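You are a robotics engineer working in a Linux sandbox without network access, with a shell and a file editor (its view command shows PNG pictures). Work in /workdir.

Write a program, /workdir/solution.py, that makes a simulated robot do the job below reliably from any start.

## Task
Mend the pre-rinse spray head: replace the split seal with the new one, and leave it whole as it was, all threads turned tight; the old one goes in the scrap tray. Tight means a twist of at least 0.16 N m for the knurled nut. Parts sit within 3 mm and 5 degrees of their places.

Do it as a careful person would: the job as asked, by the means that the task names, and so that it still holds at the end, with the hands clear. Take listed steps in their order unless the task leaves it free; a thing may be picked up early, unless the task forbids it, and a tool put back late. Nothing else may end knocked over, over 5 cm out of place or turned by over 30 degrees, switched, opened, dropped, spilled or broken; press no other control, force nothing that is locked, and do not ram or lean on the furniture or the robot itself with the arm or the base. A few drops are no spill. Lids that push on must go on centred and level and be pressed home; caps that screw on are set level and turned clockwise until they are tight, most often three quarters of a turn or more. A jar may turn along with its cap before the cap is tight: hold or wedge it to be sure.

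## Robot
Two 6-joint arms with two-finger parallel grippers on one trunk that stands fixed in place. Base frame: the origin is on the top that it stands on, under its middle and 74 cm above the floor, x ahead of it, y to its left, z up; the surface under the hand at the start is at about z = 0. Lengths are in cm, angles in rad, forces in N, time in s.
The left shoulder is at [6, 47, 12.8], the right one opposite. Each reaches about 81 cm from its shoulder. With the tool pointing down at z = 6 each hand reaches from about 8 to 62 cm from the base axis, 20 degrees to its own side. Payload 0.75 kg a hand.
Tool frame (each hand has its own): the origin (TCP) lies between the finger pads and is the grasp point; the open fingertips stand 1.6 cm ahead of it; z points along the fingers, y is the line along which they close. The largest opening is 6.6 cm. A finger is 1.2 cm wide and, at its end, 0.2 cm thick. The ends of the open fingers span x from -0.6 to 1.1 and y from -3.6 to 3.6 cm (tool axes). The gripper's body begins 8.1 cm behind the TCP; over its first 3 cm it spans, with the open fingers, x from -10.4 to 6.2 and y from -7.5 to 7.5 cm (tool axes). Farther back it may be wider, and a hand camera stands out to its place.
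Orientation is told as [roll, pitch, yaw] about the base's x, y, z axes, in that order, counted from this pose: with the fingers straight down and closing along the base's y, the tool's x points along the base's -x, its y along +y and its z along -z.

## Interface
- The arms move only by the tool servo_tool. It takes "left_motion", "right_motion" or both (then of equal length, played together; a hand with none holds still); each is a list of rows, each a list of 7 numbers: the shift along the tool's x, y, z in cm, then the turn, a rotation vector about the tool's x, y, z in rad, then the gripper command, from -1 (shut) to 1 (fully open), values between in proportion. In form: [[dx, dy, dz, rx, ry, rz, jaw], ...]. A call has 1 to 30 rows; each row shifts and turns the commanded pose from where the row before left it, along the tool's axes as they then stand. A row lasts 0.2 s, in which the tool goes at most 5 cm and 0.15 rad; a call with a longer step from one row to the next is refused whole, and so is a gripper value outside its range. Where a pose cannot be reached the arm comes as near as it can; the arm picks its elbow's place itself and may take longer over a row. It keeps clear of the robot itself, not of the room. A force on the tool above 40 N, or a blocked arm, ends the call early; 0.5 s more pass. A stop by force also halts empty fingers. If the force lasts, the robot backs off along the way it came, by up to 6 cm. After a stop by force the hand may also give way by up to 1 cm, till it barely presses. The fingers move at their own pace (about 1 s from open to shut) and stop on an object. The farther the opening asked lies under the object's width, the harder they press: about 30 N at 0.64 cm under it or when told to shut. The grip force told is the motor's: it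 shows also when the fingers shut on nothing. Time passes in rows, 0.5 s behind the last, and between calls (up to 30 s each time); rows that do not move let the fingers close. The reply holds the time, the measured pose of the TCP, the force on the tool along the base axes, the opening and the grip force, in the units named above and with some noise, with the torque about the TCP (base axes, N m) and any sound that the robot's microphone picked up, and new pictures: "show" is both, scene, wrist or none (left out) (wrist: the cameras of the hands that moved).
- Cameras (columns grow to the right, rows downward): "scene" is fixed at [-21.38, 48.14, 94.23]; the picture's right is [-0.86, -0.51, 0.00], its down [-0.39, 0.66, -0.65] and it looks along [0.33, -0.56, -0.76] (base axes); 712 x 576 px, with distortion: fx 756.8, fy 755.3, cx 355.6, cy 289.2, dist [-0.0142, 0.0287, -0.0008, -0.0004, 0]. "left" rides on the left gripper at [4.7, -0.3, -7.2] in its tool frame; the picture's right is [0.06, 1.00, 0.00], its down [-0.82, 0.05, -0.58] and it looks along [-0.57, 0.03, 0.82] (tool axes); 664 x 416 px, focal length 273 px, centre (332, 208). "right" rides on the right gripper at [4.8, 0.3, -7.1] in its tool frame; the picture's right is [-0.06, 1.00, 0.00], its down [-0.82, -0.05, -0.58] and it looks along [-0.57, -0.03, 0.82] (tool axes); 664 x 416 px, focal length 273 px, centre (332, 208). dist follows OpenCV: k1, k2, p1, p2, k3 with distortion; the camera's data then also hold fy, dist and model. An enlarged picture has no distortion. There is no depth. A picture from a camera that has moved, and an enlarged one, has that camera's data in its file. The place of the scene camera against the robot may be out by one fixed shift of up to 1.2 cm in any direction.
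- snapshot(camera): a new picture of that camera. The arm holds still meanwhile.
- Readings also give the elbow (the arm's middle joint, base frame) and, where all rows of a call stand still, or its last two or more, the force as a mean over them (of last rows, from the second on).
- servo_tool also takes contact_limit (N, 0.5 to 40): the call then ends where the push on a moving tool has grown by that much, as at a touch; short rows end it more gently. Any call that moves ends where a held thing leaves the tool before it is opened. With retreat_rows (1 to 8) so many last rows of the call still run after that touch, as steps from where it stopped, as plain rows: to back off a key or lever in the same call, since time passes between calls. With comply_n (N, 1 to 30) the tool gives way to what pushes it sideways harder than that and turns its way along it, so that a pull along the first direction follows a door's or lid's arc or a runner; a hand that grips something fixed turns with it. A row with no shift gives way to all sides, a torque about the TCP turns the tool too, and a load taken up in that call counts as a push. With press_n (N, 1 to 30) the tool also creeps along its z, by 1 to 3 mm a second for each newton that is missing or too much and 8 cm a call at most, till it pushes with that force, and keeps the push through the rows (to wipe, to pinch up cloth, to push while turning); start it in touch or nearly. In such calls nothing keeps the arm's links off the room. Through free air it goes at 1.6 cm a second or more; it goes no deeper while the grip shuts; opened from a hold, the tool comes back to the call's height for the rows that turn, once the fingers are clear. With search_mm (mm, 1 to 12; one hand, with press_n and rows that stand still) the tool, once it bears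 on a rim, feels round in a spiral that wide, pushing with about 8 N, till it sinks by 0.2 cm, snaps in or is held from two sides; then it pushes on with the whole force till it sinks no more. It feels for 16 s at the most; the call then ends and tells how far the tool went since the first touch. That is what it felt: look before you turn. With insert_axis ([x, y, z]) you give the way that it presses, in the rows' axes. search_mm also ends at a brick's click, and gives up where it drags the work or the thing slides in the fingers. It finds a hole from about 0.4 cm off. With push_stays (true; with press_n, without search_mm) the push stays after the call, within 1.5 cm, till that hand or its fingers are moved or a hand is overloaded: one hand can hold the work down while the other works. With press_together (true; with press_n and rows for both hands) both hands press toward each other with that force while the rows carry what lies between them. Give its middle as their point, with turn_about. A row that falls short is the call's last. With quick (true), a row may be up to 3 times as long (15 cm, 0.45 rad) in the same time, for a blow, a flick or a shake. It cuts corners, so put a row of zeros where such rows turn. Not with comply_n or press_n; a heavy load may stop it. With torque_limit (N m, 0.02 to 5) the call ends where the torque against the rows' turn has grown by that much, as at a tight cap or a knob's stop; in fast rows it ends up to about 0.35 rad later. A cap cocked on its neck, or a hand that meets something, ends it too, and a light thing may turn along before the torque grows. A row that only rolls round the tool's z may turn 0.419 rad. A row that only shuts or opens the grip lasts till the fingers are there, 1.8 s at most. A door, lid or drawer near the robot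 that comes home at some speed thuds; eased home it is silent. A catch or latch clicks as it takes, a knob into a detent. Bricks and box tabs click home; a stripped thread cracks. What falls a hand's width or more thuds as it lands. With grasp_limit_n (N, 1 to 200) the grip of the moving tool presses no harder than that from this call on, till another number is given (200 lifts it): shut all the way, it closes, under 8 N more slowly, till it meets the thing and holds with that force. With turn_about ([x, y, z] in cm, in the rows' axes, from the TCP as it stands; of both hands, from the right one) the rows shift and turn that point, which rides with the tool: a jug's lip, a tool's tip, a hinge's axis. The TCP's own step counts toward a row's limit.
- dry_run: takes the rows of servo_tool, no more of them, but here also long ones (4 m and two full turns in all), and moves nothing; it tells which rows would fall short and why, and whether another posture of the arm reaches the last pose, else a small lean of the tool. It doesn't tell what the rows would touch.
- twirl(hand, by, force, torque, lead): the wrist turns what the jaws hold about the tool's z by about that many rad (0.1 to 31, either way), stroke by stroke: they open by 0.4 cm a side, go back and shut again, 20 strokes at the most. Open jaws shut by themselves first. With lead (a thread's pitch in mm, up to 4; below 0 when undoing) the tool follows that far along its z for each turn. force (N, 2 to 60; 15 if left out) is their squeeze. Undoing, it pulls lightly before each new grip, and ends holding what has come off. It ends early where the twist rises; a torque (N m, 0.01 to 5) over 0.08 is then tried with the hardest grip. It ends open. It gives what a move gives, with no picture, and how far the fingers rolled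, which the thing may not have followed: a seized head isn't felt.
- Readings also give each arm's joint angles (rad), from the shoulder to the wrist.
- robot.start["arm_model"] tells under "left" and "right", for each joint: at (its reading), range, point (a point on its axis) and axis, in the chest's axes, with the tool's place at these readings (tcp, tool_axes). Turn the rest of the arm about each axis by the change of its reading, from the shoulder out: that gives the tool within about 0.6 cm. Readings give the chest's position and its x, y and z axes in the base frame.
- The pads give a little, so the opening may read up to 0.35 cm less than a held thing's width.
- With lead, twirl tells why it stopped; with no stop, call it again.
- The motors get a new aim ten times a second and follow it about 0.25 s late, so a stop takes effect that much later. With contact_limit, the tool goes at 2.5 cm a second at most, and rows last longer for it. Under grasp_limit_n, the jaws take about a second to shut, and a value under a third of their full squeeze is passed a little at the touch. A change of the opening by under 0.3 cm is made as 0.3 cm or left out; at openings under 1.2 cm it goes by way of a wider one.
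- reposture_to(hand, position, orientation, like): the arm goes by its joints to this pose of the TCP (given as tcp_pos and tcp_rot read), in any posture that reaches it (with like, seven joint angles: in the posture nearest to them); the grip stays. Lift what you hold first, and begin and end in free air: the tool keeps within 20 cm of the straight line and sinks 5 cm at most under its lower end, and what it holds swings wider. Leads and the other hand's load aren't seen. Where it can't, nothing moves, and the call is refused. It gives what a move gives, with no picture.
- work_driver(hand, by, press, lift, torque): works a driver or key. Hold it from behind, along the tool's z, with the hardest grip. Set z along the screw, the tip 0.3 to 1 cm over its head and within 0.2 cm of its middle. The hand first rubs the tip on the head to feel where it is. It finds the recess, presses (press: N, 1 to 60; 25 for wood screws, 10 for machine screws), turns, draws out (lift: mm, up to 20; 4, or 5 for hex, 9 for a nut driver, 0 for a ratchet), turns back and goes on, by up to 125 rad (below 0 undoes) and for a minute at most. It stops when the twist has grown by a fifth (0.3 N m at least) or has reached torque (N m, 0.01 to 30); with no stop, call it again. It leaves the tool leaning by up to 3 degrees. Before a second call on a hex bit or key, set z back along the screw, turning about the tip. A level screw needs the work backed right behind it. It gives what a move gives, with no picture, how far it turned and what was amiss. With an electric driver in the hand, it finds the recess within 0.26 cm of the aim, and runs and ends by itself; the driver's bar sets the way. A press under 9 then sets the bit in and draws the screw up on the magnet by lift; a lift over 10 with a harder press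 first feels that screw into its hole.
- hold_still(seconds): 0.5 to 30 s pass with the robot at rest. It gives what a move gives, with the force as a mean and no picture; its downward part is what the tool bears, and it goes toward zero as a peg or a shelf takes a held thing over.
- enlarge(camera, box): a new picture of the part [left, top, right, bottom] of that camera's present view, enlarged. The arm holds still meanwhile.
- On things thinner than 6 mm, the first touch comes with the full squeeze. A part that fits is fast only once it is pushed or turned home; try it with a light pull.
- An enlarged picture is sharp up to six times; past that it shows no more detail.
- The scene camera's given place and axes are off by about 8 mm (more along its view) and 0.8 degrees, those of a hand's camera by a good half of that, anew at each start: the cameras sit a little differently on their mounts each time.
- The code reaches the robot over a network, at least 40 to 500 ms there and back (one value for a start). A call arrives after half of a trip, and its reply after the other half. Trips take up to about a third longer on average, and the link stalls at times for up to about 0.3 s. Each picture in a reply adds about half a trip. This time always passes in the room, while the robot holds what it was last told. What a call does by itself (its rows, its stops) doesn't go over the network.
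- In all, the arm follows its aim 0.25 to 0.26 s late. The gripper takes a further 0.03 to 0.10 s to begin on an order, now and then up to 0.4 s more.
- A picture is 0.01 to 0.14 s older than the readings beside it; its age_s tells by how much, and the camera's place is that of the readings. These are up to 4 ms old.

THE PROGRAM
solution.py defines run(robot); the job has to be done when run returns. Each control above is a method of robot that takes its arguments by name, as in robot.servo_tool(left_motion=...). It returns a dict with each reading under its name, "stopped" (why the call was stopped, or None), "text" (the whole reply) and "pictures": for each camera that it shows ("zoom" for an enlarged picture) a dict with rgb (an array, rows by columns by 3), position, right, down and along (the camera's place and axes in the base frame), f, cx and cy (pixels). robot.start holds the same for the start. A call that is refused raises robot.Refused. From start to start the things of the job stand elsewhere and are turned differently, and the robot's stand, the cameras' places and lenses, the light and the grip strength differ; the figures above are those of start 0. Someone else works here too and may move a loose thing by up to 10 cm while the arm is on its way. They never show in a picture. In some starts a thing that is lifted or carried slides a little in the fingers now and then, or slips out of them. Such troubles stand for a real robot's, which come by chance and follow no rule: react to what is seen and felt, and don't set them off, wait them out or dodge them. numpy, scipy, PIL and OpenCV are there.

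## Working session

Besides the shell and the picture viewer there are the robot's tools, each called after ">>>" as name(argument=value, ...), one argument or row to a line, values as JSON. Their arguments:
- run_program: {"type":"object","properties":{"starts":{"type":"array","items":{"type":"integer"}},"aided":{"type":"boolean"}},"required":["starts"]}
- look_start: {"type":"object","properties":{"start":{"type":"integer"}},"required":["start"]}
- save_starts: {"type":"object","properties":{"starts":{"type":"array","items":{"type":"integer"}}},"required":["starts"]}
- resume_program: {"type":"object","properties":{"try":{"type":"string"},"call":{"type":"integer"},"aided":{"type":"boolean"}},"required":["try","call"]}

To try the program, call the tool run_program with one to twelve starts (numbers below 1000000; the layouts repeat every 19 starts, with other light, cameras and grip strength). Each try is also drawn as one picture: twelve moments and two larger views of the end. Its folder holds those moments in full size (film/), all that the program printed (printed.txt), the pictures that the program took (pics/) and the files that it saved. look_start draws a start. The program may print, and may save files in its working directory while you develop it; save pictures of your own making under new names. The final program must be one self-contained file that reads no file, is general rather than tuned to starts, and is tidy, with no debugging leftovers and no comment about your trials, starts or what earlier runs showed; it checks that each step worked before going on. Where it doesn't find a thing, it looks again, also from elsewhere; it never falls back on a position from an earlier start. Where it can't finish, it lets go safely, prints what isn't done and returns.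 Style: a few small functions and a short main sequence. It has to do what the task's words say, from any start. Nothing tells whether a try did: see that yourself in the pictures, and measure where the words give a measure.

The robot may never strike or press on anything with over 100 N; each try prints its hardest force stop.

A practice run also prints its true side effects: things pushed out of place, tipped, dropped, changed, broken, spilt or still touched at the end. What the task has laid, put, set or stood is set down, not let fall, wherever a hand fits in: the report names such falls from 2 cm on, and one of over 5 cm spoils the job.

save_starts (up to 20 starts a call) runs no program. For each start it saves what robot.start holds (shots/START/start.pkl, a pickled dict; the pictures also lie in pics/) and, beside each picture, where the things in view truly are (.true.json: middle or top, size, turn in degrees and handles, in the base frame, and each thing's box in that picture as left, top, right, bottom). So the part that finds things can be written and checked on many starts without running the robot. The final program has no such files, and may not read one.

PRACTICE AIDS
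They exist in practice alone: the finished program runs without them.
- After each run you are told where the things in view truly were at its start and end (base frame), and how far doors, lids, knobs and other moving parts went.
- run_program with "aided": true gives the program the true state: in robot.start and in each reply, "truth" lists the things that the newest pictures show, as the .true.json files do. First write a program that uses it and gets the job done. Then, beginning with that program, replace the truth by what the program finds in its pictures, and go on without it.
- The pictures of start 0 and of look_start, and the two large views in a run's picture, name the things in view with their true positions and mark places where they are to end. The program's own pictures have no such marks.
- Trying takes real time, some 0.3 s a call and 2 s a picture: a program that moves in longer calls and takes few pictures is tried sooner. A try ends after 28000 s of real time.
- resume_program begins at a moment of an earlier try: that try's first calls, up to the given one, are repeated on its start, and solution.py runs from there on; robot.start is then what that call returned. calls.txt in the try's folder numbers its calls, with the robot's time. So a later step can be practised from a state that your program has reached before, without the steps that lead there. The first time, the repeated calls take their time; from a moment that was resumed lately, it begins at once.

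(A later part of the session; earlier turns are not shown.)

>>> run_program(
  starts=[1012,1013,1014,1015,1016,1017,1018,1019,1020,1021,1022,1023],
  aided=true,
)

```text
start 1012: the program ran to its end; ended at 1089 s after 716 calls; force stops 0; side effects: none; picture: runs/071_start1012/film.png
truly, at the start (base frame, cm): new seal middle [11.9, -28.9, 0.5], turned 62.0 degrees; spray face middle [12.5, -8.0, 8.4], turned -90.0 degrees; bumper ring middle [12.5, -8.0, 7.7], turned -90.0 degrees; knurled nut middle [12.5, -8.0, 9.9], turned -90.0 degrees; spray scrap top [15.2, 8.3, 0.4], turned -104.0 degrees; tap spares box middle [51.5, -54.0, 5.0], turned -95.0 degrees
truly, at the end (base frame, cm): new seal middle [12.6, -30.0, 1.7], turned -7.0 degrees; spray face middle [23.2, 0.6, 0.5], turned -91.0 degrees; bumper ring middle [19.2, -29.2, 1.7], turned -90.0 degrees; knurled nut middle [19.5, -20.3, 1.1], turned 123.0 degrees; split seal middle [15.2, 8.4, 0.9], turned -73.0 degrees; spray scrap top [15.2, 8.3, 0.4], turned -104.0 degrees; tap spares box middle [51.5, -54.0, 5.0], turned -95.0 degrees
Again, since the new seal slipped out of the fingers.
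Again, since the new seal wasn't where it was last seen.
Again, since the new seal is no longer under the hand.
Again, since the fingers shut to 0.8 cm, not on the new seal.
Again, since the new seal may be at a place that was ruled out.
Stopped, since the same step went amiss again and again. Not done: fit the new s

start 1013: the program ran to its end; ended at 1261 s after 759 calls; force stops 0; side effects: none; picture: runs/071_start1013/film.png
truly, at the start (base frame, cm): new seal middle [5.5, -11.7, 0.5], turned 90.0 degrees; spray face middle [12.5, 2.0, 8.4], turned -90.0 degrees; bumper ring middle [12.5, 2.0, 7.7], turned -90.0 degrees; knurled nut middle [12.5, 2.0, 9.9], turned -90.0 degrees; leaflet middle [44.4, -4.4, 13.3], turned -80.0 degrees; scrap tray middle [6.4, 22.8, 1.3], turned -96.0 degrees
truly, at the end (base frame, cm): spray face middle [12.6, 2.1, 8.4], turned -93.0 degrees; bumper ring middle [12.5, 2.0, 7.7], turned -92.0 degrees; knurled nut middle [12.5, 2.0, 9.9], turned 91.0 degrees; split seal middle [6.3, 22.8, 0.9], turned -92.0 degrees; spray scrap top [6.4, 22.8, 0.4], turned -96.0 degrees; tap spares box middle [51.5, -44.0, 5.0], turned -95.0 degrees; scrap tray middle [6.4, 22.8, 1.3], turned -96.0 degrees
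The spray head is mended.

start 1014: the program ran to its end; ended at 898 s after 779 calls; force stops 0; side effects: none; picture: runs/071_start1014/film.png
truly, at the start (base frame, cm): new seal middle [10.6, -21.4, 0.5], turned -161.0 degrees; spray face middle [22.5, 2.0, 8.4], turned -90.0 degrees; bumper ring middle [22.5, 2.0, 7.7], turned -90.0 degrees; knurled nut middle [22.5, 2.0, 9.9], turned -90.0 degrees; spray scrap top [14.6, 22.5, 0.4], turned -87.0 degrees; leaflet middle [57.9, -2.9, 13.3], turned -96.0 degrees; scrap tray middle [14.6, 22.5, 1.3], turned -87.0 degrees
truly, at the end (base frame, cm): spray face middle [22.5, 2.0, 8.4], turned -98.0 degrees; bumper ring middle [22.5, 2.0, 7.7], turned -92.0 degrees; knurled nut middle [22.5, 2.0, 9.9], turned 112.0 degrees; split seal middle [14.6, 22.5, 0.9], turned -160.0 degrees; spray scrap top [14.6, 22.5, 0.4], turned -87.0 degrees; scrap tray middle [14.6, 22.5, 1.3], turned -87.0 degrees; tap spares box middle [61.5, -44.0, 5.0], turned -95.0 degrees
Again, since the split seal slipped out of the fingers.
Again, since the new seal slipped out of the fingers.
Again, since the new seal wasn't where it was last seen.
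The spray head is mended.

start 1015: the program ran to its end; ended at 1382 s after 934 calls; force stops 0; side effects: none; picture: runs/071_start1015/film.png
truly, at the start (base frame, cm): new seal middle [29.5, -17.4, 0.5], turned 41.0 degrees; spray face middle [27.5, -8.0, 8.4], turned -90.0 degrees; bumper ring middle [27.5, -8.0, 7.7], turned -90.0 degrees; knurled nut middle [27.5, -8.0, 9.9], turned -90.0 degrees; spray scrap top [35.7, 22.9, 0.4], turned -97.0 degrees; scrap tray middle [35.7, 22.9, 1.3], turned -97.0 degrees; leaflet middle [66.7, 0.0, 13.3], turned -93.0 degrees
truly, at the end (base frame, cm): spray face middle [27.5, -8.0, 8.4], turned -107.0 degrees; bumper ring middle [14.4, -15.9, 1.7], turned -45.0 degrees; knurled nut middle [20.0, -21.8, 1.1], turned 152.0 degrees; split seal middle [35.6, 22.8, 0.9], turned 50.0 degrees; spray scrap top [35.7, 22.9, 0.4], turned -97.0 degrees; scrap tray middle [35.7, 22.9, 1.3], turned -97.0 degrees
Again, since the bumper ring slipped out of the fingers.
Again, since the split seal slipped out of the fingers.
Again, since the bumper ring caught above its seat.
Stopped, since the same step went amiss again and again. Not done: fit the bumpe

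start 1016: the program ran to its end; ended at 776 s after 451 calls; force stops 0; side effects: none; picture: runs/071_start1016/film.png
truly, at the start (base frame, cm): new seal middle [30.3, -14.0, 0.5], turned 179.0 degrees; spray face middle [27.5, -3.0, 8.4], turned -90.0 degrees; bumper ring middle [27.5, -3.0, 7.7], turned -90.0 degrees; knurled nut middle [27.5, -3.0, 9.9], turned -90.0 degrees; spray scrap top [18.2, 11.6, 0.4], turned -53.0 degrees; leaflet middle [58.4, 5.7, 13.3], turned -102.0 degrees; scrap tray middle [18.2, 11.6, 1.3], turned -53.0 degrees
truly, at the end (base frame, cm): new seal middle [30.3, -14.0, 0.5], turned 179.0 degrees; spray face middle [27.5, -3.0, 8.4], turned -90.0 degrees; bumper ring middle [27.5, -3.0, 7.7], turned -90.0 degrees; knurled nut middle [58.7, -60.5, 1.3], turned -59.0 degrees; spray scrap top [18.2, 11.6, 0.4], turned -53.0 degrees
Again, since the knurled nut slipped out of the fingers.
Again, since the knurled nut is no longer under the hand.
Again, since the knurled nut wasn't where it was last seen.
Again, since the fingers shut to 0.0 cm, not on the knurled nut.
Again, since the knurled nut may be at a place that was ruled out.
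Stopped, since the same step went amiss again and again. Not done: take off the

start 1017: the program ran to its end; ended at 1193 s after 856 calls; force stops 0; side effects: none; picture: runs/071_start1017/film.png
truly, at the start (base frame, cm): new seal middle [15.8, -15.7, 0.5], turned -110.0 degrees; spray face middle [22.5, -13.0, 8.4], turned -90.0 degrees; bumper ring middle [22.5, -13.0, 7.7], turned -90.0 degrees; knurled nut middle [22.5, -13.0, 9.9], turned -90.0 degrees; spray scrap top [16.1, 6.0, 0.4], turned -91.0 degrees; leaflet middle [48.2, -1.4, 13.3], turned -72.0 degrees
truly, at the end (base frame, cm): spray face middle [22.5, -13.0, 8.4], turned -93.0 degrees; bumper ring middle [22.5, -13.0, 7.7], turned -89.0 degrees; knurled nut middle [22.5, -13.0, 9.9], turned 170.0 degrees; split seal middle [16.0, 6.1, 0.9], turned -76.0 degrees; spray scrap top [16.1, 6.0, 0.4], turned -91.0 degrees; tap spares box middle [61.5, -59.0, 5.0], turned -95.0 degrees
Again, since the knurled nut slipped out of the fingers.
Again, since the split seal slipped out of the fingers.
The spray head is mended.

start 1018: the program ran to its end; ended at 968 s after 804 calls; force stops 0; side effects: none; picture: runs/071_start1018/film.png
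truly, at the start (base frame, cm): new seal middle [23.6, -19.6, 0.5], turned -61.0 degrees; spray face middle [12.5, -3.0, 8.4], turned -90.0 degrees; bumper ring middle [12.5, -3.0, 7.7], turned -90.0 degrees; knurled nut middle [12.5, -3.0, 9.9], turned -90.0 degrees; spray scrap top [7.9, 26.0, 0.4], turned -105.0 degrees; leaflet middle [51.1, -8.9, 13.3], turned -93.0 degrees; scrap tray middle [7.9, 26.0, 1.3], turned -105.0 degrees
truly, at the end (base frame, cm): spray face middle [12.4, -3.0, 8.4], turned -93.0 degrees; bumper ring middle [12.5, -3.0, 7.7], turned -86.0 degrees; knurled nut middle [12.5, -3.0, 9.9], turned 71.0 degrees; split seal middle [8.0, 26.0, 0.9], turned -82.0 degrees; spray scrap top [7.9, 26.0, 0.4], turned -105.0 degrees; tap spares box middle [51.5, -49.0, 5.0], turned -95.0 degrees; scrap tray middle [7.9, 26.0, 1.3], turned -105.0 degrees
Again, since the new seal slipped out of the fingers.
The spray head is mended.

start 1019: the program ran to its end; ended at 1153 s after 881 calls; force stops 0; side effects: none; picture: runs/071_start1019/film.png
truly, at the start (base frame, cm): new seal middle [20.1, -10.7, 0.5], turned -40.0 degrees; spray face middle [27.5, -13.0, 8.4], turned -90.0 degrees; bumper ring middle [27.5, -13.0, 7.7], turned -90.0 degrees; knurled nut middle [27.5, -13.0, 9.9], turned -90.0 degrees; spray scrap top [24.1, 15.1, 0.4], turned -77.0 degrees; scrap tray middle [24.1, 15.1, 1.3], turned -77.0 degrees; leaflet middle [60.9, -7.3, 13.3], turned -96.0 degrees
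truly, at the end (base frame, cm): spray face middle [27.5, -13.1, 8.4], turned -92.0 degrees; bumper ring middle [27.5, -13.0, 7.7], turned -87.0 degrees; knurled nut middle [27.5, -13.0, 9.9], turned 88.0 degrees; split seal middle [24.0, 15.2, 0.9], turned -74.0 degrees; spray scrap top [24.1, 15.1, 0.4], turned -77.0 degrees; scrap tray middle [24.1, 15.1, 1.3], turned -77.0 degrees
Again, since the place for the bumper ring isn't free.
Again, since the spray face slipped out of the fingers.
Again, since the split seal slipped out of the fingers.
Again, since the new seal slipped out of the fingers.
The spray head is mended.

start 1020: the program ran to its end; ended at 1277 s after 891 calls; force stops 1, the hardest at 40 N; side effects: none; picture: runs/071_start1020/film.png
truly, at the start (base frame, cm): new seal middle [13.5, -11.2, 0.5], turned -158.0 degrees; spray face middle [32.5, -8.0, 8.4], turned -90.0 degrees; bumper ring middle [32.5, -8.0, 7.7], turned -90.0 degrees; knurled nut middle [32.5, -8.0, 9.9], turned -90.0 degrees; spray scrap top [22.9, 5.4, 0.4], turned -120.0 degrees; scrap tray middle [22.9, 5.4, 1.3], turned -120.0 degrees; leaflet middle [59.5, -14.4, 13.3], turned -107.0 degrees
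truly, at the end (base frame, cm): spray face middle [32.6, -8.0, 8.4], turned -101.0 degrees; bumper ring middle [32.5, -8.0, 7.7], turned -103.0 degrees; knurled nut middle [32.5, -8.0, 9.9], turned -42.0 degrees; split seal middle [22.7, 5.5, 0.9], turned -67.0 degrees; spray scrap top [22.9, 5.4, 0.4], turned -120.0 degrees
Again, since the knurled nut slipped out of the fingers.
Again, since the split seal slipped out of the fingers.
Again, since the bumper ring slipped out of the fingers.
Again, since the bumper ring wasn't where it was last seen.
The spray head is mended.

start 1021: the program ran to its end; ended at 1415 s after 876 calls; force stops 0; side effects: none; picture: runs/071_start1021/film.png
truly, at the start (base frame, cm): new seal middle [12.7, -9.2, 0.5], turned 152.0 degrees; spray face middle [22.5, 2.0, 8.4], turned -90.0 degrees; bumper ring middle [22.5, 2.0, 7.7], turned -90.0 degrees; knurled nut middle [22.5, 2.0, 9.9], turned -90.0 degrees; spray scrap top [19.7, 31.0, 0.4], turned -116.0 degrees; scrap tray middle [19.7, 31.0, 1.3], turned -116.0 degrees; leaflet middle [56.7, 3.6, 13.3], turned -87.0 degrees
truly, at the end (base frame, cm): spray face middle [22.5, 1.9, 8.4], turned -115.0 degrees; bumper ring middle [30.0, 15.5, 1.7], turned 166.0 degrees; knurled nut middle [22.4, 15.6, 1.1], turned 146.0 degrees; split seal middle [19.6, 31.1, 0.9], turned -90.0 degrees; spray scrap top [19.7, 31.0, 0.4], turned -116.0 degrees; scrap tray middle [19.7, 31.0, 1.3], turned -116.0 degrees; tap spares box middle [61.5, -44.0, 5.0], turned -95.0 degrees
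Again, since the bumper ring slipped out of the fingers.
Again, since the bumper ring caught above its seat.
Stopped, since the same step went amiss again and again. Not done: fit the bumpe

start 1022: the program ran to its end; ended at 835 s after 483 calls; force stops 0; side effects: none; picture: runs/071_start1022/film.png
truly, at the start (base frame, cm): new seal middle [12.0, -19.2, 0.5], turned -101.0 degrees; spray face middle [17.5, -8.0, 8.4], turned -90.0 degrees; bumper ring middle [17.5, -8.0, 7.7], turned -90.0 degrees; knurled nut middle [17.5, -8.0, 9.9], turned -90.0 degrees; spray scrap top [24.5, 8.8, 0.4], turned -62.0 degrees; scrap tray middle [24.5, 8.8, 1.3], turned -62.0 degrees; leaflet middle [52.5, -15.8, 13.3], turned -105.0 degrees
truly, at the end (base frame, cm): new seal middle [12.0, -19.2, 0.5], turned -101.0 degrees; spray face middle [17.5, -8.0, 8.4], turned -90.0 degrees; bumper ring middle [17.5, -8.0, 7.7], turned -90.0 degrees; knurled nut middle [37.4, -34.6, 1.3], turned 27.0 degrees; spray scrap top [24.5, 8.8, 0.4], turned -62.0 degrees; tap spares box middle [56.5, -54.0, 5.0], turned -95.0 degrees
Again, since the knurled nut slipped out of the fingers.
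Again, since the knurled nut wasn't where it was last seen.
Again, since the fingers shut to 0.0 cm, not on the knurled nut.
Again, since the knurled nut is no longer under the hand.
Again, since the knurled nut may be at a place that was ruled out.
Stopped, since the same step went amiss again and again. Not done: take off the

start 1023: the program ran to its end; ended at 794 s after 492 calls; force stops 0; side effects: spray face on the floor; picture: runs/071_start1023/film.png
truly, at the start (base frame, cm): new seal middle [33.6, 8.1, 0.5], turned 70.0 degrees; spray face middle [22.5, 2.0, 8.4], turned -90.0 degrees; bumper ring middle [22.5, 2.0, 7.7], turned -90.0 degrees; knurled nut middle [22.5, 2.0, 9.9], turned -90.0 degrees; spray scrap top [10.4, 15.5, 0.4], turned -88.0 degrees; leaflet middle [59.7, 12.5, 13.3], turned -97.0 degrees; scrap tray middle [10.4, 15.5, 1.3], turned -88.0 degrees; tap spares box middle [61.5, -44.0, 5.0], turned -95.0 degrees
truly, at the end (base frame, cm): new seal middle [33.6, 8.1, 0.5], turned 70.0 degrees; spray face middle [65.5, -162.4, -71.6], turned -97.0 degrees; bumper ring middle [22.1, 24.4, 1.7], turned -90.0 degrees; knurled nut middle [22.2, 15.4, 1.1], turned 145.0 degrees; split seal middle [22.5, 2.0, 7.5], turned -90.0 degrees; spray scrap top [10.4, 15.5, 0.4], turned -88.0 degrees; tap spares box middle [61.5, -44.0, 5.0], turned -95.0 degrees
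Again, since the spray face slipped out of the fingers.
Again, since the spray face wasn't where it was last seen.
Stopped, since the same step went amiss again and again. Not done: take off the
```

```bash
cd /workdir; for s in 1016 1022; do echo == $s; sed -n '/INJECT/,$p' runs/071_start$s/log.txt | grep -E "INJECT|sight|shut|creep|pick|grasp" | head -17 | sed 's/knurled nut//' | cut -c1-112; done; python3 -m dev.f7 068_start1006 "bumper ring" $(grep -A1 -m1 "pick right bumper ring \[2[0-9][0-9]" runs/068_start1006/log.txt | grep -o "\[2[0-9][0-9]" | tr -d '[' | awk '{print $1-1, $1+4, $1+8}') | cut -c1-60
```

```text
== 1016
   INJECT  [171 236s] [27.   -2.08 16.27]
   sight  True 0.74 [ 29.81 -13.96  -0.52] tilt 107.9 26.0 z 15.8  true [58.7, -60.5, 1.3] tilt 66
  pick right  [178 246s]
   grasp [0.45 0.   0.6 ]
   sight  False 0.55 [ 29.81 -13.96  -0.52] tilt 107.9 26.0 z 7.6  true [58.7, -60.5, 1.3] tilt 66
   grasp [0.45 0.17 0.6 ]
   sight  False 0.25 [ 29.81 -13.96  -0.52] tilt 107.9 26.0 z 16.2  true [58.7, -60.5, 1.3] tilt 66
   grasp [0.38 0.   0.6 ]
   sight  False 0.5 [ 29.61 -14.26  -0.34] tilt 112.4 22.0 z 16.0  true [58.7, -60.5, 1.3] tilt 66
   grasp [ 0.73 -0.51  0.  ]
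   sight  True 0.71 [ 27.82 -14.97   1.6 ] tilt 59.5 -100.0 z 15.9  true [58.7, -60.5, 1.3] tilt 66
  pick right  [270 434s]
   grasp [ 1.4  -0.68  0.  ]
   sight  False 0.59 [ 27.82 -14.97   1.6 ] tilt 59.5 -100.0 z 10.0  true [58.7, -60.5, 1.3] tilt 66
   grasp [ 0.   -0.68  0.  ]
   sight  True 0.69 [ 27.58 -13.25   0.26] tilt 67.5 -136.0 z 16.0  true [58.7, -60.5, 1.3] tilt 66
  pick right  [278 447s]
== 1022
   INJECT  [147 228s] [17.64 -7.03 13.28]
   grasp [ 0.   -0.51 -0.6 ]
   sight  False 0.36 [17.42 -6.85  0.  ] tilt 0.0 -0.0 z 16.1  true [37.4, -34.6, 1.3] tilt 90
   grasp [-1.23  0.68  0.  ]
   sight  False 0.5 [ 12.45 -18.7    0.33] tilt 56.7 -70.0 z 16.0  true [37.4, -34.6, 1.3] tilt 90
   grasp [-0.82 -0.68  0.  ]
   sight  True 0.63 [ 11.28 -16.76   0.73] tilt 111.6 0.0 z 16.2  true [37.4, -34.6, 1.3] tilt 90
  pick right  [235 411s]
   grasp [-0.26  0.68  0.  ]
   sight  True 0.86 [ 12.21 -17.99   2.93] tilt 17.0 24.0 z 8.9  true [37.4, -34.6, 1.3] tilt 90
   sight  True 0.86 [ 12.56 -18.22   3.03] tilt 3.7 -0.0 z 8.5  true [37.4, -34.6, 1.3] tilt 90
   creep False [-0.05 -0.07 -0.07] F [-7.0, -8.5, 2.5]
Again, since the fingers shut to 0.0 cm, not on the .
   grasp [-0.26  0.    0.  ]
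   sight  True 0.65 [ 11.19 -17.86   3.81] tilt 177.0 -0.0 z 16.0  true [37.4, -34.6, 1.3] tilt 90
  pick right  [268 452s]
   grasp [-0.   -0.68  0.  ]
207 bumper ring res True (0.3, 0.015) [(np.float32(0.44), np
210 bumper ring res True (0.3, 0.015) [(np.float32(0.59), np
212 bumper ring res True (0.3, 0.015) [(np.float32(0.56), np
```

View /workdir/dev/t.png

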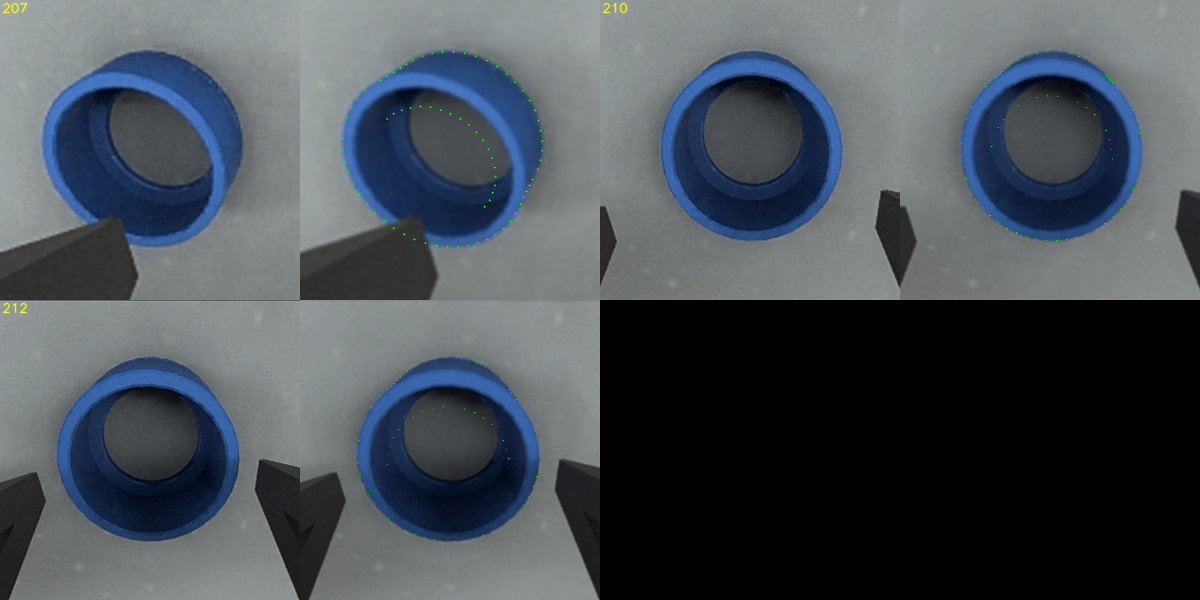

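```bash
cd /workdir && wc -l src/* && cat src/a_geometry.py src/b_pictures.py
```

```text
  340 src/a_geometry.py
  163 src/b_pictures.py
  236 src/c_arm.py
  456 src/d_bench.py
  116 src/z_debug.py
 1311 total
"""Mend the pre-rinse spray head: strip it, swap the seal and build it up again.

Things are found by laying their outlines on pictures. The vice is the landmark against which each hand's true
pose is measured. Every step looks or feels for its result, and is begun afresh where it went amiss.

Lengths are in cm and angles in rad. Poses are 4 x 4 matrices in the base frame.
"""
import re
from contextlib import suppress
from itertools import product

import cv2
import numpy as np
from numpy.linalg import inv, norm
from scipy.ndimage import map_coordinates
from scipy.spatial.transform import Rotation

UP = np.array([0.0, 0.0, 1.0])
DOWN = np.diag([-1.0, 1.0, -1.0])
TIP = 1.6                # fingertips ahead of the TCP
PAD = 0.3                # middle of a fingertip along the tool's x
FOREHAND = 20.2          # wrist to TCP
LIMB = 30.3              # upper arm and forearm
REACH = 58.8             # shoulder to wrist, with some bend left in the elbow
TRAVEL = 16.0            # TCP height at which a held part clears the spray head
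LOW = 6.6                # and at which it clears the tray's rim
SLACK = np.array([0.0017, 0.013, 0.003, 0, 0, 0])    # half the dead band of each joint
PLAY = np.array([0.05, 0.02, 0.02, 0.05, 0.05, 0.05, 1, 1, 0.3])    # how far each joint and the base may be misread
MIDDLE = np.array([22.0, 0.0, 0.0])                  # of the bench within reach
WIDE = (30, 24, 16, 10, 6, 4, 3, 3)                  # pixels searched in the rounds of a fit from a rough guess
CELL = 0.1                                           # grid of the first guesses
BLUR = 0.15                                          # pixels by which all edges may seem to lie out or in
STUD_TOP = 10.2          # above the bench
LEAN = 0.68              # of the hand at the most, to right a part that has tumbled
ASKEW = 0.22             # tilt in the fingers beyond which a part is laid down and taken anew
STROKE = 2.6             # turn of the wrist in one stroke
TWIST = 0.24             # N m on the nut, over and above the wrist's own friction


class Retry(Exception):
    """A step went amiss and can be begun afresh."""


class GiveUp(Exception):
    """The job can't be finished."""


# ---------------------------------------------------------------- geometry
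def frame(position=(0, 0, 0), axes=np.eye(3)):
    pose = np.eye(4)
    pose[:3, :3], pose[:3, 3] = axes, position
    return pose


def turn(vector):
    return Rotation.from_rotvec(vector).as_matrix()


def level(place, z, yaw=0.0):
    """An upright pose at a height over a place."""
    return frame((place[0], place[1], z), turn(UP * yaw))


def heading(pose):
    return np.arctan2(-pose[0, 1], pose[1, 1])


def apply(pose, points):
    return np.asarray(points) @ pose[:3, :3].T + pose[:3, 3]


def tilt_of(pose):
    return np.arccos(np.clip(pose[2, 2], -1, 1))


def slant(held):
    """The lean that the hand needs to have a part upright, from the part's pose in the tool frame."""
    return np.arctan2(held[0, 2], -held[2, 2])


def gap(start, end):
    """The shift and the turn, in base axes, that lead from one pose to another."""
    return np.r_[end[:3, 3] - start[:3, 3], Rotation.from_matrix(end[:3, :3] @ start[:3, :3].T).as_rotvec()]


def shifted(pose, step):
    """The pose after a shift and, if the step has six numbers, a turn, both in base axes."""
    step = np.r_[step, 0, 0, 0]
    return frame(pose[:3, 3] + step[:3], turn(step[3:6]) @ pose[:3, :3])


def apart(one, other):
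    return norm(one[:2, 3] - other[:2, 3])


def square(middle, half, cell):
    """A level grid of points."""
    steps = np.arange(-half, half + cell / 2, cell)
    return np.stack(np.meshgrid(steps, steps, 0), axis=-1)[:, :, 0] + middle


def hover(place, z=TRAVEL, yaw=0.0, lean=0.0):
    """The tool's pose over a place, with the fingers down."""
    return level(place, z, yaw) @ frame(axes=DOWN @ turn([0, lean, 0]))


def backed(tool, height):
    """The tool drawn back along its own axis to this height."""
    return tool @ frame((0, 0, (height - tool[2, 3]) / tool[2, 2]))


# ---------------------------------------------------------------- shapes
# An edge is a row of nine numbers: a point, the tangent there and the way out of the thing.
def line(start, end, outward, count):
    start, end = np.array(start, float), np.array(end, float)
    return np.hstack([np.linspace(start, end, count), np.tile(end - start, (count, 1)), np.tile(outward, (count, 1))])


def circle(radius, z, count=48):
    angle = np.arange(count) * 2 * np.pi / count
    radial = np.c_[np.cos(angle), np.sin(angle), 0 * angle]
    return np.hstack([radial * radius + UP * z, np.cross(UP, radial), radial])


def hole(radius, z, count):
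    return circle(radius, z, count) * np.repeat([1, 1, -1], 3)


def barrel(eye, radius, low, high, count=48, sides=0):
    """The silhouette of a cylinder round the z axis."""
    rim = circle(radius, 0, count)
    facing = rim[:, 6:] @ eye > radius
    rim[:, 2] = np.where(facing == (eye[2] > (low + high) / 2), low, high)
    edges, distance = [rim], norm(eye[:2])
    for sign in (-1, 1) if sides and distance > radius else ():
        angle = np.arctan2(eye[1], eye[0]) + sign * np.arccos(radius / distance)
        radial = np.array([np.cos(angle), np.sin(angle), 0])
        edges.append(line(radial * radius + UP * low, radial * radius + UP * high, radial, sides + 2)[1:-1])
    return np.vstack(edges)


def slab(eye, half_x, half_y, low, high, corner):
    """The silhouette of a flat box, short of its corners."""
    edges = []
    for normal in np.array([(1, 0, 0), (-1, 0, 0), (0, 1, 0), (0, -1, 0)]):
        half, length = (half_x, half_y - corner) if normal[0] else (half_y, half_x - corner)
        middle = normal * half + UP * (low if eye @ normal > half else high)
        along = np.cross(UP, normal) * length
        edges.append(line(middle - along, middle + along, normal, int(4 * length)))
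    return np.vstack(edges)


def beside(eye, edges, radius, low, high):
    """The edges whose line of sight misses a cylinder round the z axis."""
    rays = edges[:, :3] + np.linspace(-0.3, 1, 130)[:, None, None] * (eye - edges[:, :3])
    return edges[~((norm(rays[..., :2], axis=2) < radius) & (rays[..., 2] > low) & (rays[..., 2] < high)).any(axis=0)]


def placed(pose, edges):
    return (edges.reshape(-1, 3, 3) @ pose[:3, :3].T).reshape(-1, 9) + np.r_[pose[:3, 3], np.zeros(6)]


def finger_outline(width):
    near, far = np.array([0.792, width / 2, TIP]), np.array([-0.173, width / 2, TIP])
    inner, outer = np.array([-0.353, 0.1, -1]), np.array([0.208, 0.417, -1])
    back = near + [0, 0.2, 0]
    one = np.vstack([line(far + [0.15, 0, 0], near - [0.15, 0, 0], (0, -1, 0), 8),
                     line(far + 0.2 * inner, far + 3 * inner, (-1, -1, 0), 14),
                     line(back + 0.2 * outer, back + 2.2 * outer, (1, 0, 0), 12)])
    return [("dark", np.vstack([one, one * np.tile([1, -1, 1], 3)]))]


def patch(back, x_from, x_to, y_from, y_to, cell=1.2):
    """Points of the tool frame on a cross-section this far behind the fingertips."""
    xs, ys = (np.linspace(a, b, 2 + int((b - a) / cell)) for a, b in ((x_from, x_to), (y_from, y_to)))
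    return np.array([(x, y, TIP - back) for x in xs for y in ys])


def finger_points(width):
    cuts = ((0, -0.2, 0.8, 0.2), (1, -0.55, 1, 0.65), (2, -0.9, 1.25, 1.05), (3, -1.25, 1.45, 1.5),
            (4, -1.7, 1.7, 1.9), (5, -2.2, 2.1, 2.3), (6, -3, 2.6, 2.7), (7, -3.7, 3.2, 2.8))
    return np.vstack([patch(back, a, b, width / 2 + back / 10, width / 2 + thick) for back, a, b, thick in cuts])


def hand_points(width):
    """Points on the fingers, the gripper's body, the camera and the wrist."""
    half = np.vstack([finger_points(width), patch(8.5, -3.7, 3.7, 0, 7.6), patch(8.3, 4, 6.2, 0, 1.6),
                      patch(10, -10.4, -3.7, 0, 2.5), patch(15, -5, 5, 0, 5, 2.5), patch(21, -5, 5, 0, 5, 2.5)])
    return np.vstack([half, half * [1, -1, 1]])


def crowding(points, blocks, margin):
    """How far sets of points come within a margin of blocks (pose, half length, half width, rounding, height)."""
    total = 0.0
    for pose, half_x, half_y, rounding, height in blocks:
        local = apply(inv(pose), points)
        past = np.abs(local[..., :2]) - (half_x, half_y)
        aside = norm(np.maximum(past, 0), axis=-1) + np.minimum(past.max(axis=-1), 0) - rounding
        least = np.maximum(aside, local[..., 2] - height).min(axis=-1)
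        total = total + np.maximum(margin - least, 0) ** 2 / margin + 5 * (least < 0)
    return total


# ---------------------------------------------------------------- things
class Part:
    """A round part, with its origin in the middle of its underside."""
    stances = [np.eye(4)]    # the turns of it that look different when it stands upright
    tumbles = ()             # tilts and headings at which it can also come to rest
    soft = False
    plain = 0.6              # share of its outline that has to show
    reaches = (5, 4, 3, 2, 2)    # pixels searched in the rounds of a fit
    play = 0.0               # how far above its seat it may stand on the stud
    waist = 0.5              # share of its height at which the fingers bear

    def __init__(self, name, colour, radius, bore, height, seat, entry, grip):
        self.name, self.colour, self.radius, self.bore, self.height = name, colour, radius, bore, height
        self.seat, self.entry = seat, entry    # height of the underside when fitted, and where the fit begins
        self.grip = grip                       # height of the fingertips on it
        self.opening = min(2 * radius + 1.6, 6.6)
        self.least = 0.7 * radius if self.soft else 2 * radius - 0.6    # narrowest opening that can hold it
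        self.pose, self.squash, self.moved, self.fallen = None, 1.0, False, False
        self.misses = []                       # poses at which it wasn't seen
        self.tries = []                        # its pose and the tool's in approaches that failed
        self.rests = self.stances + [self.resting(level((0, 0), 0, yaw) @ frame(axes=turn([0, tilt, 0])), np.zeros(3))
                                     for tilt, yaw in self.tumbles]

    def hull(self):
        return np.vstack([circle(self.radius, z, 16)[:, :3] for z in (0, self.height)]) * (1, self.squash, 1)

    def resting(self, pose, place):
        """The pose, shifted so that the part lies on a place."""
        hull = apply(pose, self.hull())
        return shifted(pose, place - np.r_[hull[:, :2].mean(axis=0), hull[:, 2].min()])

    def middle(self):
        return apply(self.pose, UP * self.waist * self.height)

    def foot(self):
        return np.r_[self.middle()[:2], apply(self.pose, self.hull())[:, 2].min()]

    def top(self):
        return apply(self.pose, self.hull())[:, 2].max()

    def grasp(self, yaw, lean, aside):
        """The tool's pose that has the fingertips on both sides of the part, so far aside of its middle."""
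        z = max(self.middle()[2] + self.grip - self.waist * self.height, self.foot()[2] + 0.33)
        return hover(self.middle(), z, yaw, lean) @ frame((0.6 * np.sin(lean) - PAD, aside, -TIP))

    def mouth(self, eye):
        """The near rim of the bore, at the end that faces the eye."""
        rim = hole(self.bore, self.height * (eye[2] > self.height / 2), 16 + 8 * int(2 * self.bore))
        return rim[(rim[:, 6:] @ eye <= 0) & (abs(eye[2]) > 0.5 * norm(eye))]

    def blocks(self):
        return [(level(self.middle(), 0), 0, 0, self.radius, self.top())]


class Seal(Part):
    """A rubber ring; it is flattened along its y while the fingers hold it."""
    soft = True
    flank = 0.2              # its foot doesn't stand out from its shadow

    def outline(self, eye):
        outside = barrel(eye, self.radius, self.flank, self.height, sides=int(2 * self.height) - 1)
        return [(self.colour, np.vstack([outside, self.mouth(eye)]) * np.tile([1, self.squash, 1], 3))]


class Bumper(Seal):
    flank = 0.0
    tumbles = [(np.pi / 2, yaw) for yaw in np.arange(8) * np.pi / 8]


class Nut(Part):
    """A knurled drum on a narrower collar. Seen end on, the drum's flank only mirrors what is near."""
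    tumbles = [(np.pi, 0)] + [(tilt, yaw) for tilt in (1.15, np.pi / 2) for yaw in np.arange(16) * np.pi / 8]
    play, waist, collar = 0.7, 0.72, 0.9

    def outline(self, eye):
        low, high, sides = self.collar, self.height, 5
        if abs(eye[2]) > 1.2 * norm(eye[:2]):
            low, high, sides = (high, high, 0) if eye[2] > 0 else (low, low, 0)
        drum = beside(eye, barrel(eye, self.radius, low, high, 48, sides), self.collar, 0, self.collar)
        collar = barrel(eye, self.collar, 0, self.collar, 32, sides)
        collar = beside(eye, collar, self.radius, self.collar - 0.1, self.height)
        upturned = [("any", circle(self.collar, 0))] * bool(-eye[2] > norm(eye[:2]))
        return [(self.colour, np.vstack([drum, collar, self.mouth(eye)]))] + upturned


class Face(Part):
    """The chrome disc mirrors whatever is near. It is known by its spray holes, from afar by its bore and rim."""
    stances = [level((0, 0), 0, yaw) for yaw in np.arange(12) * np.pi / 36]

    def outline(self, eye):
        if norm(eye) > 18:
            bore, rim = circle(self.bore - 0.05, self.height, 16), circle(self.radius, self.height, 32)
            return [(self.colour, bore), ("any", rim)]
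        holes = np.vstack([circle(1.70, self.height, 18), circle(1.35, self.height, 12)]) * np.repeat([1, 0, 0], 3)
        return [(self.colour, (holes[:, None] + circle(0.1, 0, 4)).reshape(-1, 9))]


class Tray:
    name, colour, height, floor, plain, reaches = "scrap tray", "orange", 2.5, 0.4, 0.7, WIDE
    stances = rests = [level((0, 0), 0, yaw) for yaw in np.arange(-8, 8) * np.pi / 16]
    pose, misses, tries = None, [], []

    def outline(self, eye):
        return [(self.colour, slab(eye, 6.5, 5.0, 1.2, self.height, 1.2))]

    def foot(self):
        return self.pose[:3, 3]

    def blocks(self):
        ends = [(self.pose @ frame((x, 0, 0)), 0, 4.7, 0.3, self.height) for x in (-6.2, 6.2)]
        sides = [(self.pose @ frame((0, y, 0)), 6.2, 0, 0.3, self.height) for y in (-4.7, 4.7)]
        return [(self.pose, 6.5, 5.0, 0, self.floor)] + ends + sides


class Head:
    """The spray head in its vice: origin on the bench under the stud, handle along x."""
    name, colour, height = "spray head", "dark", 0.638
    handle = frame((0, 0, 2.638), turn([0, np.pi / 2, 0]))
    stances = [np.eye(4)]
    pose, misses = None, []

    def outline(self, eye):
        plate = slab(eye, 4.5, 7.0, 0, self.height, 0.4)
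        plate = plate[(plate[:, 0] < 0) | (np.abs(plate[:, 1]) > 2.2)]
        bolts = [hole(0.53, 1.07, 12) + np.r_[x, y, np.zeros(7)] for x in (-3.2, 3.2) for y in (-5.8, 5.8)]
        grip = placed(self.handle, barrel(apply(inv(self.handle), eye), 1.385, 5.21, 14.84, 16, 16))
        return [(colour, beside(eye, edges, 3.1, 5.5, 9.6))
                for colour, edges in (("dark", np.vstack([plate, *bolts])), ("blue", grip[np.abs(grip[:, 7]) > 0.5]))]

    def blocks(self):
        """The plate, the jaws, the body, the stud, the handle, its lever, and in steps what stands beyond it."""
        along = self.pose @ frame((8.5, 0, 0))
        beyond = [(self.pose @ frame((x + 15, 0, 0)), 15, 60, 0, height) for x, height in ((22, 4), (26, 12), (31, 27))]
        return [(self.pose, 4.5, 7, 0, 0.8), (self.pose, 2.2, 3.1, 0, 5), (self.pose, 0, 0, 2.9, 9.4),
                (self.pose, 0, 0, 0.5, STUD_TOP), (along, 6.5, 0, 1.4, 4), (along, 6.5, 0, 0.6, 7.2)] + beyond


# ---------------------------------------------------------------- pictures
def probes(edges):
    """The points of edges, and those a small step along them and a small step out of them."""
    return [edges[:, :3] + step for step in (0, 0.002 * edges[:, 3:6], 0.01 * edges[:, 6:])]


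def outward(points, along, out):
    """Unit normals of a flat outline, given a step along it and a step out of it from each point."""
    normal = (along - points)[:, ::-1] * [1, -1]
    side = np.sign(((out - points) * normal).sum(axis=1, keepdims=True))
    return normal * side / (norm(normal, axis=1, keepdims=True) + 1e-12)


class Picture:
    """A camera's picture, as maps in which each kind of thing stands out."""

    def __init__(self, data):
        self.rgb = cv2.GaussianBlur(data["rgb"].astype(np.float32), (0, 0), 0.7)
        red, green, blue = cv2.split(self.rgb)
        warmth = np.log((red + 8) ** 2 / (green + 8) / (blue + 8))
        self.maps = {"dark": -np.log(self.rgb.max(axis=2) + 8), "blue": (blue - red) / 110,
                     "brass": (0.87 * green - blue) / 90, "red": (red - green) / 160, "orange": (red - blue) / 250,
                     "umber": -np.abs(warmth - np.median(warmth) - 0.45)}
        self.maps["any"] = self.maps["dark"]    # for edges that may be darker on either side
        self.focal = np.array([data["f"], data.get("fy", data["f"])])
        self.centre = np.array([data["cx"], data["cy"]]) - 0.5
        axes = Rotation.from_matrix(np.c_[data["right"], data["down"], data["along"]]).as_matrix()
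        self.pose = frame(data["position"], axes)
        self.free = np.zeros(red.shape, np.uint8)
        self.free[4:-4, 4:-4] = 1

    def project(self, points):
        local = apply(inv(self.pose), points)
        return local[..., :2] / np.maximum(local[..., 2:], 0.1) * self.focal + self.centre

    @staticmethod
    def read(layer, pixels, order=1):
        return map_coordinates(layer, [pixels[..., 1], pixels[..., 0]], order=order, mode="nearest")

    def blank(self, points, margin=3):
        """Leave the hull of these points out of all later searches."""
        hull = cv2.convexHull(np.clip(self.project(points), -5000, 5000).astype(np.int32))
        cv2.fillConvexPoly(self.free, hull, 0)
        cv2.polylines(self.free, [hull], True, 0, 2 * margin)

    def bare(self, points, around):
        """Which points show plain bench, judged by the bench around a place."""
        usual, seen = (np.log(np.stack([self.read(layer, pixels) for layer in cv2.split(self.rgb)], axis=-1) + 8)
                       for pixels in (self.project(square(around, 20, 1)), self.project(points)))
        inside = self.read(self.free, self.project(square(around, 20, 1)), 0) > 0
        change = seen - np.median(usual[inside], axis=0)
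        return (np.ptp(change, axis=-1) < 0.2) & (np.abs(change.mean(axis=-1)) < 0.4)

    def trace(self, pose, edges):
        """Pixels and outward unit normals of a shape's edges."""
        pixels, along, out = (self.project(apply(pose, points)) for points in probes(edges))
        return pixels, outward(pixels, along, out)

    def find_edges(self, colour, pixels, normal, reach):
        """How far along each normal the colour ends, and whether it plainly does."""
        steps = np.arange(-reach - 1, reach + 1.1, 0.5)
        scan = pixels[:, None] + steps[:, None] * normal[:, None]
        across = normal[:, None, ::-1] * [1, -1]
        profile = np.mean([self.read(self.maps[colour], scan + side * across) for side in (-1.5, 0, 1.5)], axis=0)
        drop, steps = profile[:, :-4] - profile[:, 4:], steps[2:-2]
        drop = np.abs(drop) if colour == "any" else drop * (colour in ("dark", "umber") or profile[:, :-4] > 0)
        drop *= self.read(self.free, scan[:, 2:-2], 0)
        best = np.argmax(drop * np.exp(-0.5 * (steps / reach) ** 2), axis=1).clip(1, len(steps) - 2)
        before, peak, after = (drop[np.arange(len(best)), best + k] for k in (-1, 0, 1))
        fine = np.clip(0.25 * (before - after) / np.minimum(before - 2 * peak + after, -1e-6), -0.5, 0.5)
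        return steps[best] + fine, peak > 0.06

    def fit(self, outline, guess, spread, reaches=(10, 6, 4, 3, 3)):
        """Lay an outline on the picture; spread tells how far (xy, z, tilt, yaw) may be off the guess.

        Gives the pose and the share of the outline that was found there.
        """
        pose, weight = guess, np.repeat([*spread, BLUR], [2, 1, 2, 1, 1]) ** -2.0
        for reach in reaches:
            sets = [(colour, edges, *self.trace(pose, edges))
                    for colour, edges in outline(apply(inv(pose), self.pose[:3, 3])) if len(edges)]
            edges, pixels, normal = (np.vstack([each[k] for each in sets]) for k in (1, 2, 3))
            offset, plain = map(np.concatenate, zip(*(self.find_edges(c, p, n, reach) for c, _, p, n in sets)))
            visible = self.read(self.free, pixels, 0) > 0
            slope = np.array([((self.project(apply(shifted(pose, step), edges[:, :3])) - pixels) * normal).sum(axis=1)
                              for step in 1e-4 * np.eye(6)]).T / 1e-4
            slope = np.c_[slope, np.ones(len(slope))]
            step, prior = np.zeros(7), np.r_[gap(pose, guess), 0]
            for scale in np.geomspace(reach, max(0.4, reach / 8), 6):
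                trust = (plain & visible) / (1 + ((offset - slope @ step) / scale) ** 2) / max(0.7, scale) ** 2
                step = np.linalg.solve(slope.T @ (trust[:, None] * slope) + np.diag(weight),
                                       slope.T @ (trust * offset) + weight * prior)
            pose = shifted(pose, step)
        found = plain & visible & (np.abs(offset - slope @ step) < 1.2)
        return pose, found.sum() / max(visible.sum(), 0.4 * len(found))

    def guesses(self, thing, around, half, stances=None, count=4):
        """The likeliest poses, with scores, of a thing that stands on the plane of a pose, within a square."""
        grid = square(UP * thing.height, half + 8, CELL)
        pixels = self.project(apply(around, grid))
        sharp, soft = (cv2.GaussianBlur(self.read(self.maps[thing.colour], pixels), (0, 0), size) for size in (1, 4))
        rise_y, rise_x = np.gradient(sharp - soft)    # without the soft edges of shadows
        weight = self.read(self.free, pixels, 0) / (np.hypot(rise_x, rise_y) + 0.03)
        found = []
        for stance in stances or thing.stances:
            stencil = self.stencil(thing, around, stance)
            score = -sum(cv2.filter2D(rise * weight, -1, stencil[..., k].copy(), borderType=cv2.BORDER_CONSTANT)
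                         for k, rise in enumerate((rise_x, rise_y)))
            score[np.abs(grid[..., :2]).max(axis=2) > half] = 0
            for _ in range(count):
                best = np.unravel_index(score.argmax(), score.shape)
                found.append((score[best], around @ level(grid[best], 0) @ stance))
                cv2.circle(score, (int(best[1]), int(best[0])), int(min(1.5, half / 2) / CELL), 0, -1)
        return sorted((each for each in found if each[0] > 0), key=lambda each: -each[0])

    def stencil(self, thing, around, stance):
        """The thing's outline as it falls on the plane of its top: a kernel of outward directions."""
        eye = apply(inv(around), self.pose[:3, 3])
        edges = placed(stance, thing.outline(apply(inv(stance), eye))[0][1])
        flat, along, out = ((point - eye) * (eye[2] - thing.height) / (eye[2] - point[:, 2:]) + eye
                            for point in probes(edges))
        cells = np.round(flat[:, :2] / CELL).astype(int)
        size = np.abs(cells).max()
        kernel = np.zeros((2 * size + 1, 2 * size + 1, 2))
        np.add.at(kernel, (cells[:, 1] + size, cells[:, 0] + size), outward(flat[:, :2], along[:, :2], out[:, :2]))
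        return kernel / len(edges)

    def choose(self, thing, guesses, spread):
        """Fit the best few guesses of each kind and place; gives the pose that shows most plainly, or None.

        For each guess, spread tells how far its height and tilt may be off.
        """
        tried, fits = [], []
        for score, guess in guesses:
            alike = sum(apart(guess, other) < 2.5 and abs(guess[2, 2] - other[2, 2]) < 0.3 for other in tried)
            if len(tried) >= 14 or alike >= 3:
                continue
            tried.append(guess)
            pose, match = self.fit(thing.outline, guess, (0.5, *spread(guess), 0.2), thing.reaches)
            if match > thing.plain:
                size = sum(len(edges) for _, edges in thing.outline(apply(inv(pose), self.pose[:3, 3])))
                fits.append((score * size * match ** 4 / np.exp(2 * (pose - guess)[2, 3] ** 2), pose))
        return max(fits, key=lambda each: each[0], default=(0, None))[1]

    def find(self, thing, around, half, rise, tilt):
        """The pose of a thing that stands near a pose, or None."""
        return self.choose(thing, self.guesses(thing, around, half), lambda guess: (rise, tilt))

    def find_head(self, head, ring, middle, half):
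        """The pose of the whole spray head, known by its bumper ring with the blue handle beside it, or None."""
        best, pose, layer = 0.08, None, self.maps["blue"] * self.free
        for score, guess in self.guesses(ring, level(middle, ring.seat), half, count=6):
            for yaw in np.arange(-np.pi, np.pi, 0.05):
                trial = level(guess[:3, 3], 0, yaw)
                blue = np.clip([self.read(layer, self.project(apply(trial, [(x, y, 3) for x in range(7, 15)])))
                                for y in (-1, -0.5, 0.5, 1, -3, 3)], 0, 1)
                merit = score * (blue[:4].mean() - blue[4:].mean())
                if merit > best:
                    best, pose = merit, trial
        seen, match = (None, 0) if pose is None else self.fit(head.outline, pose, (1, 0.1, 0.005, 0.06))
        return level(pose[:3, 3], 0, heading(seen)) if match > 0.3 else None
```

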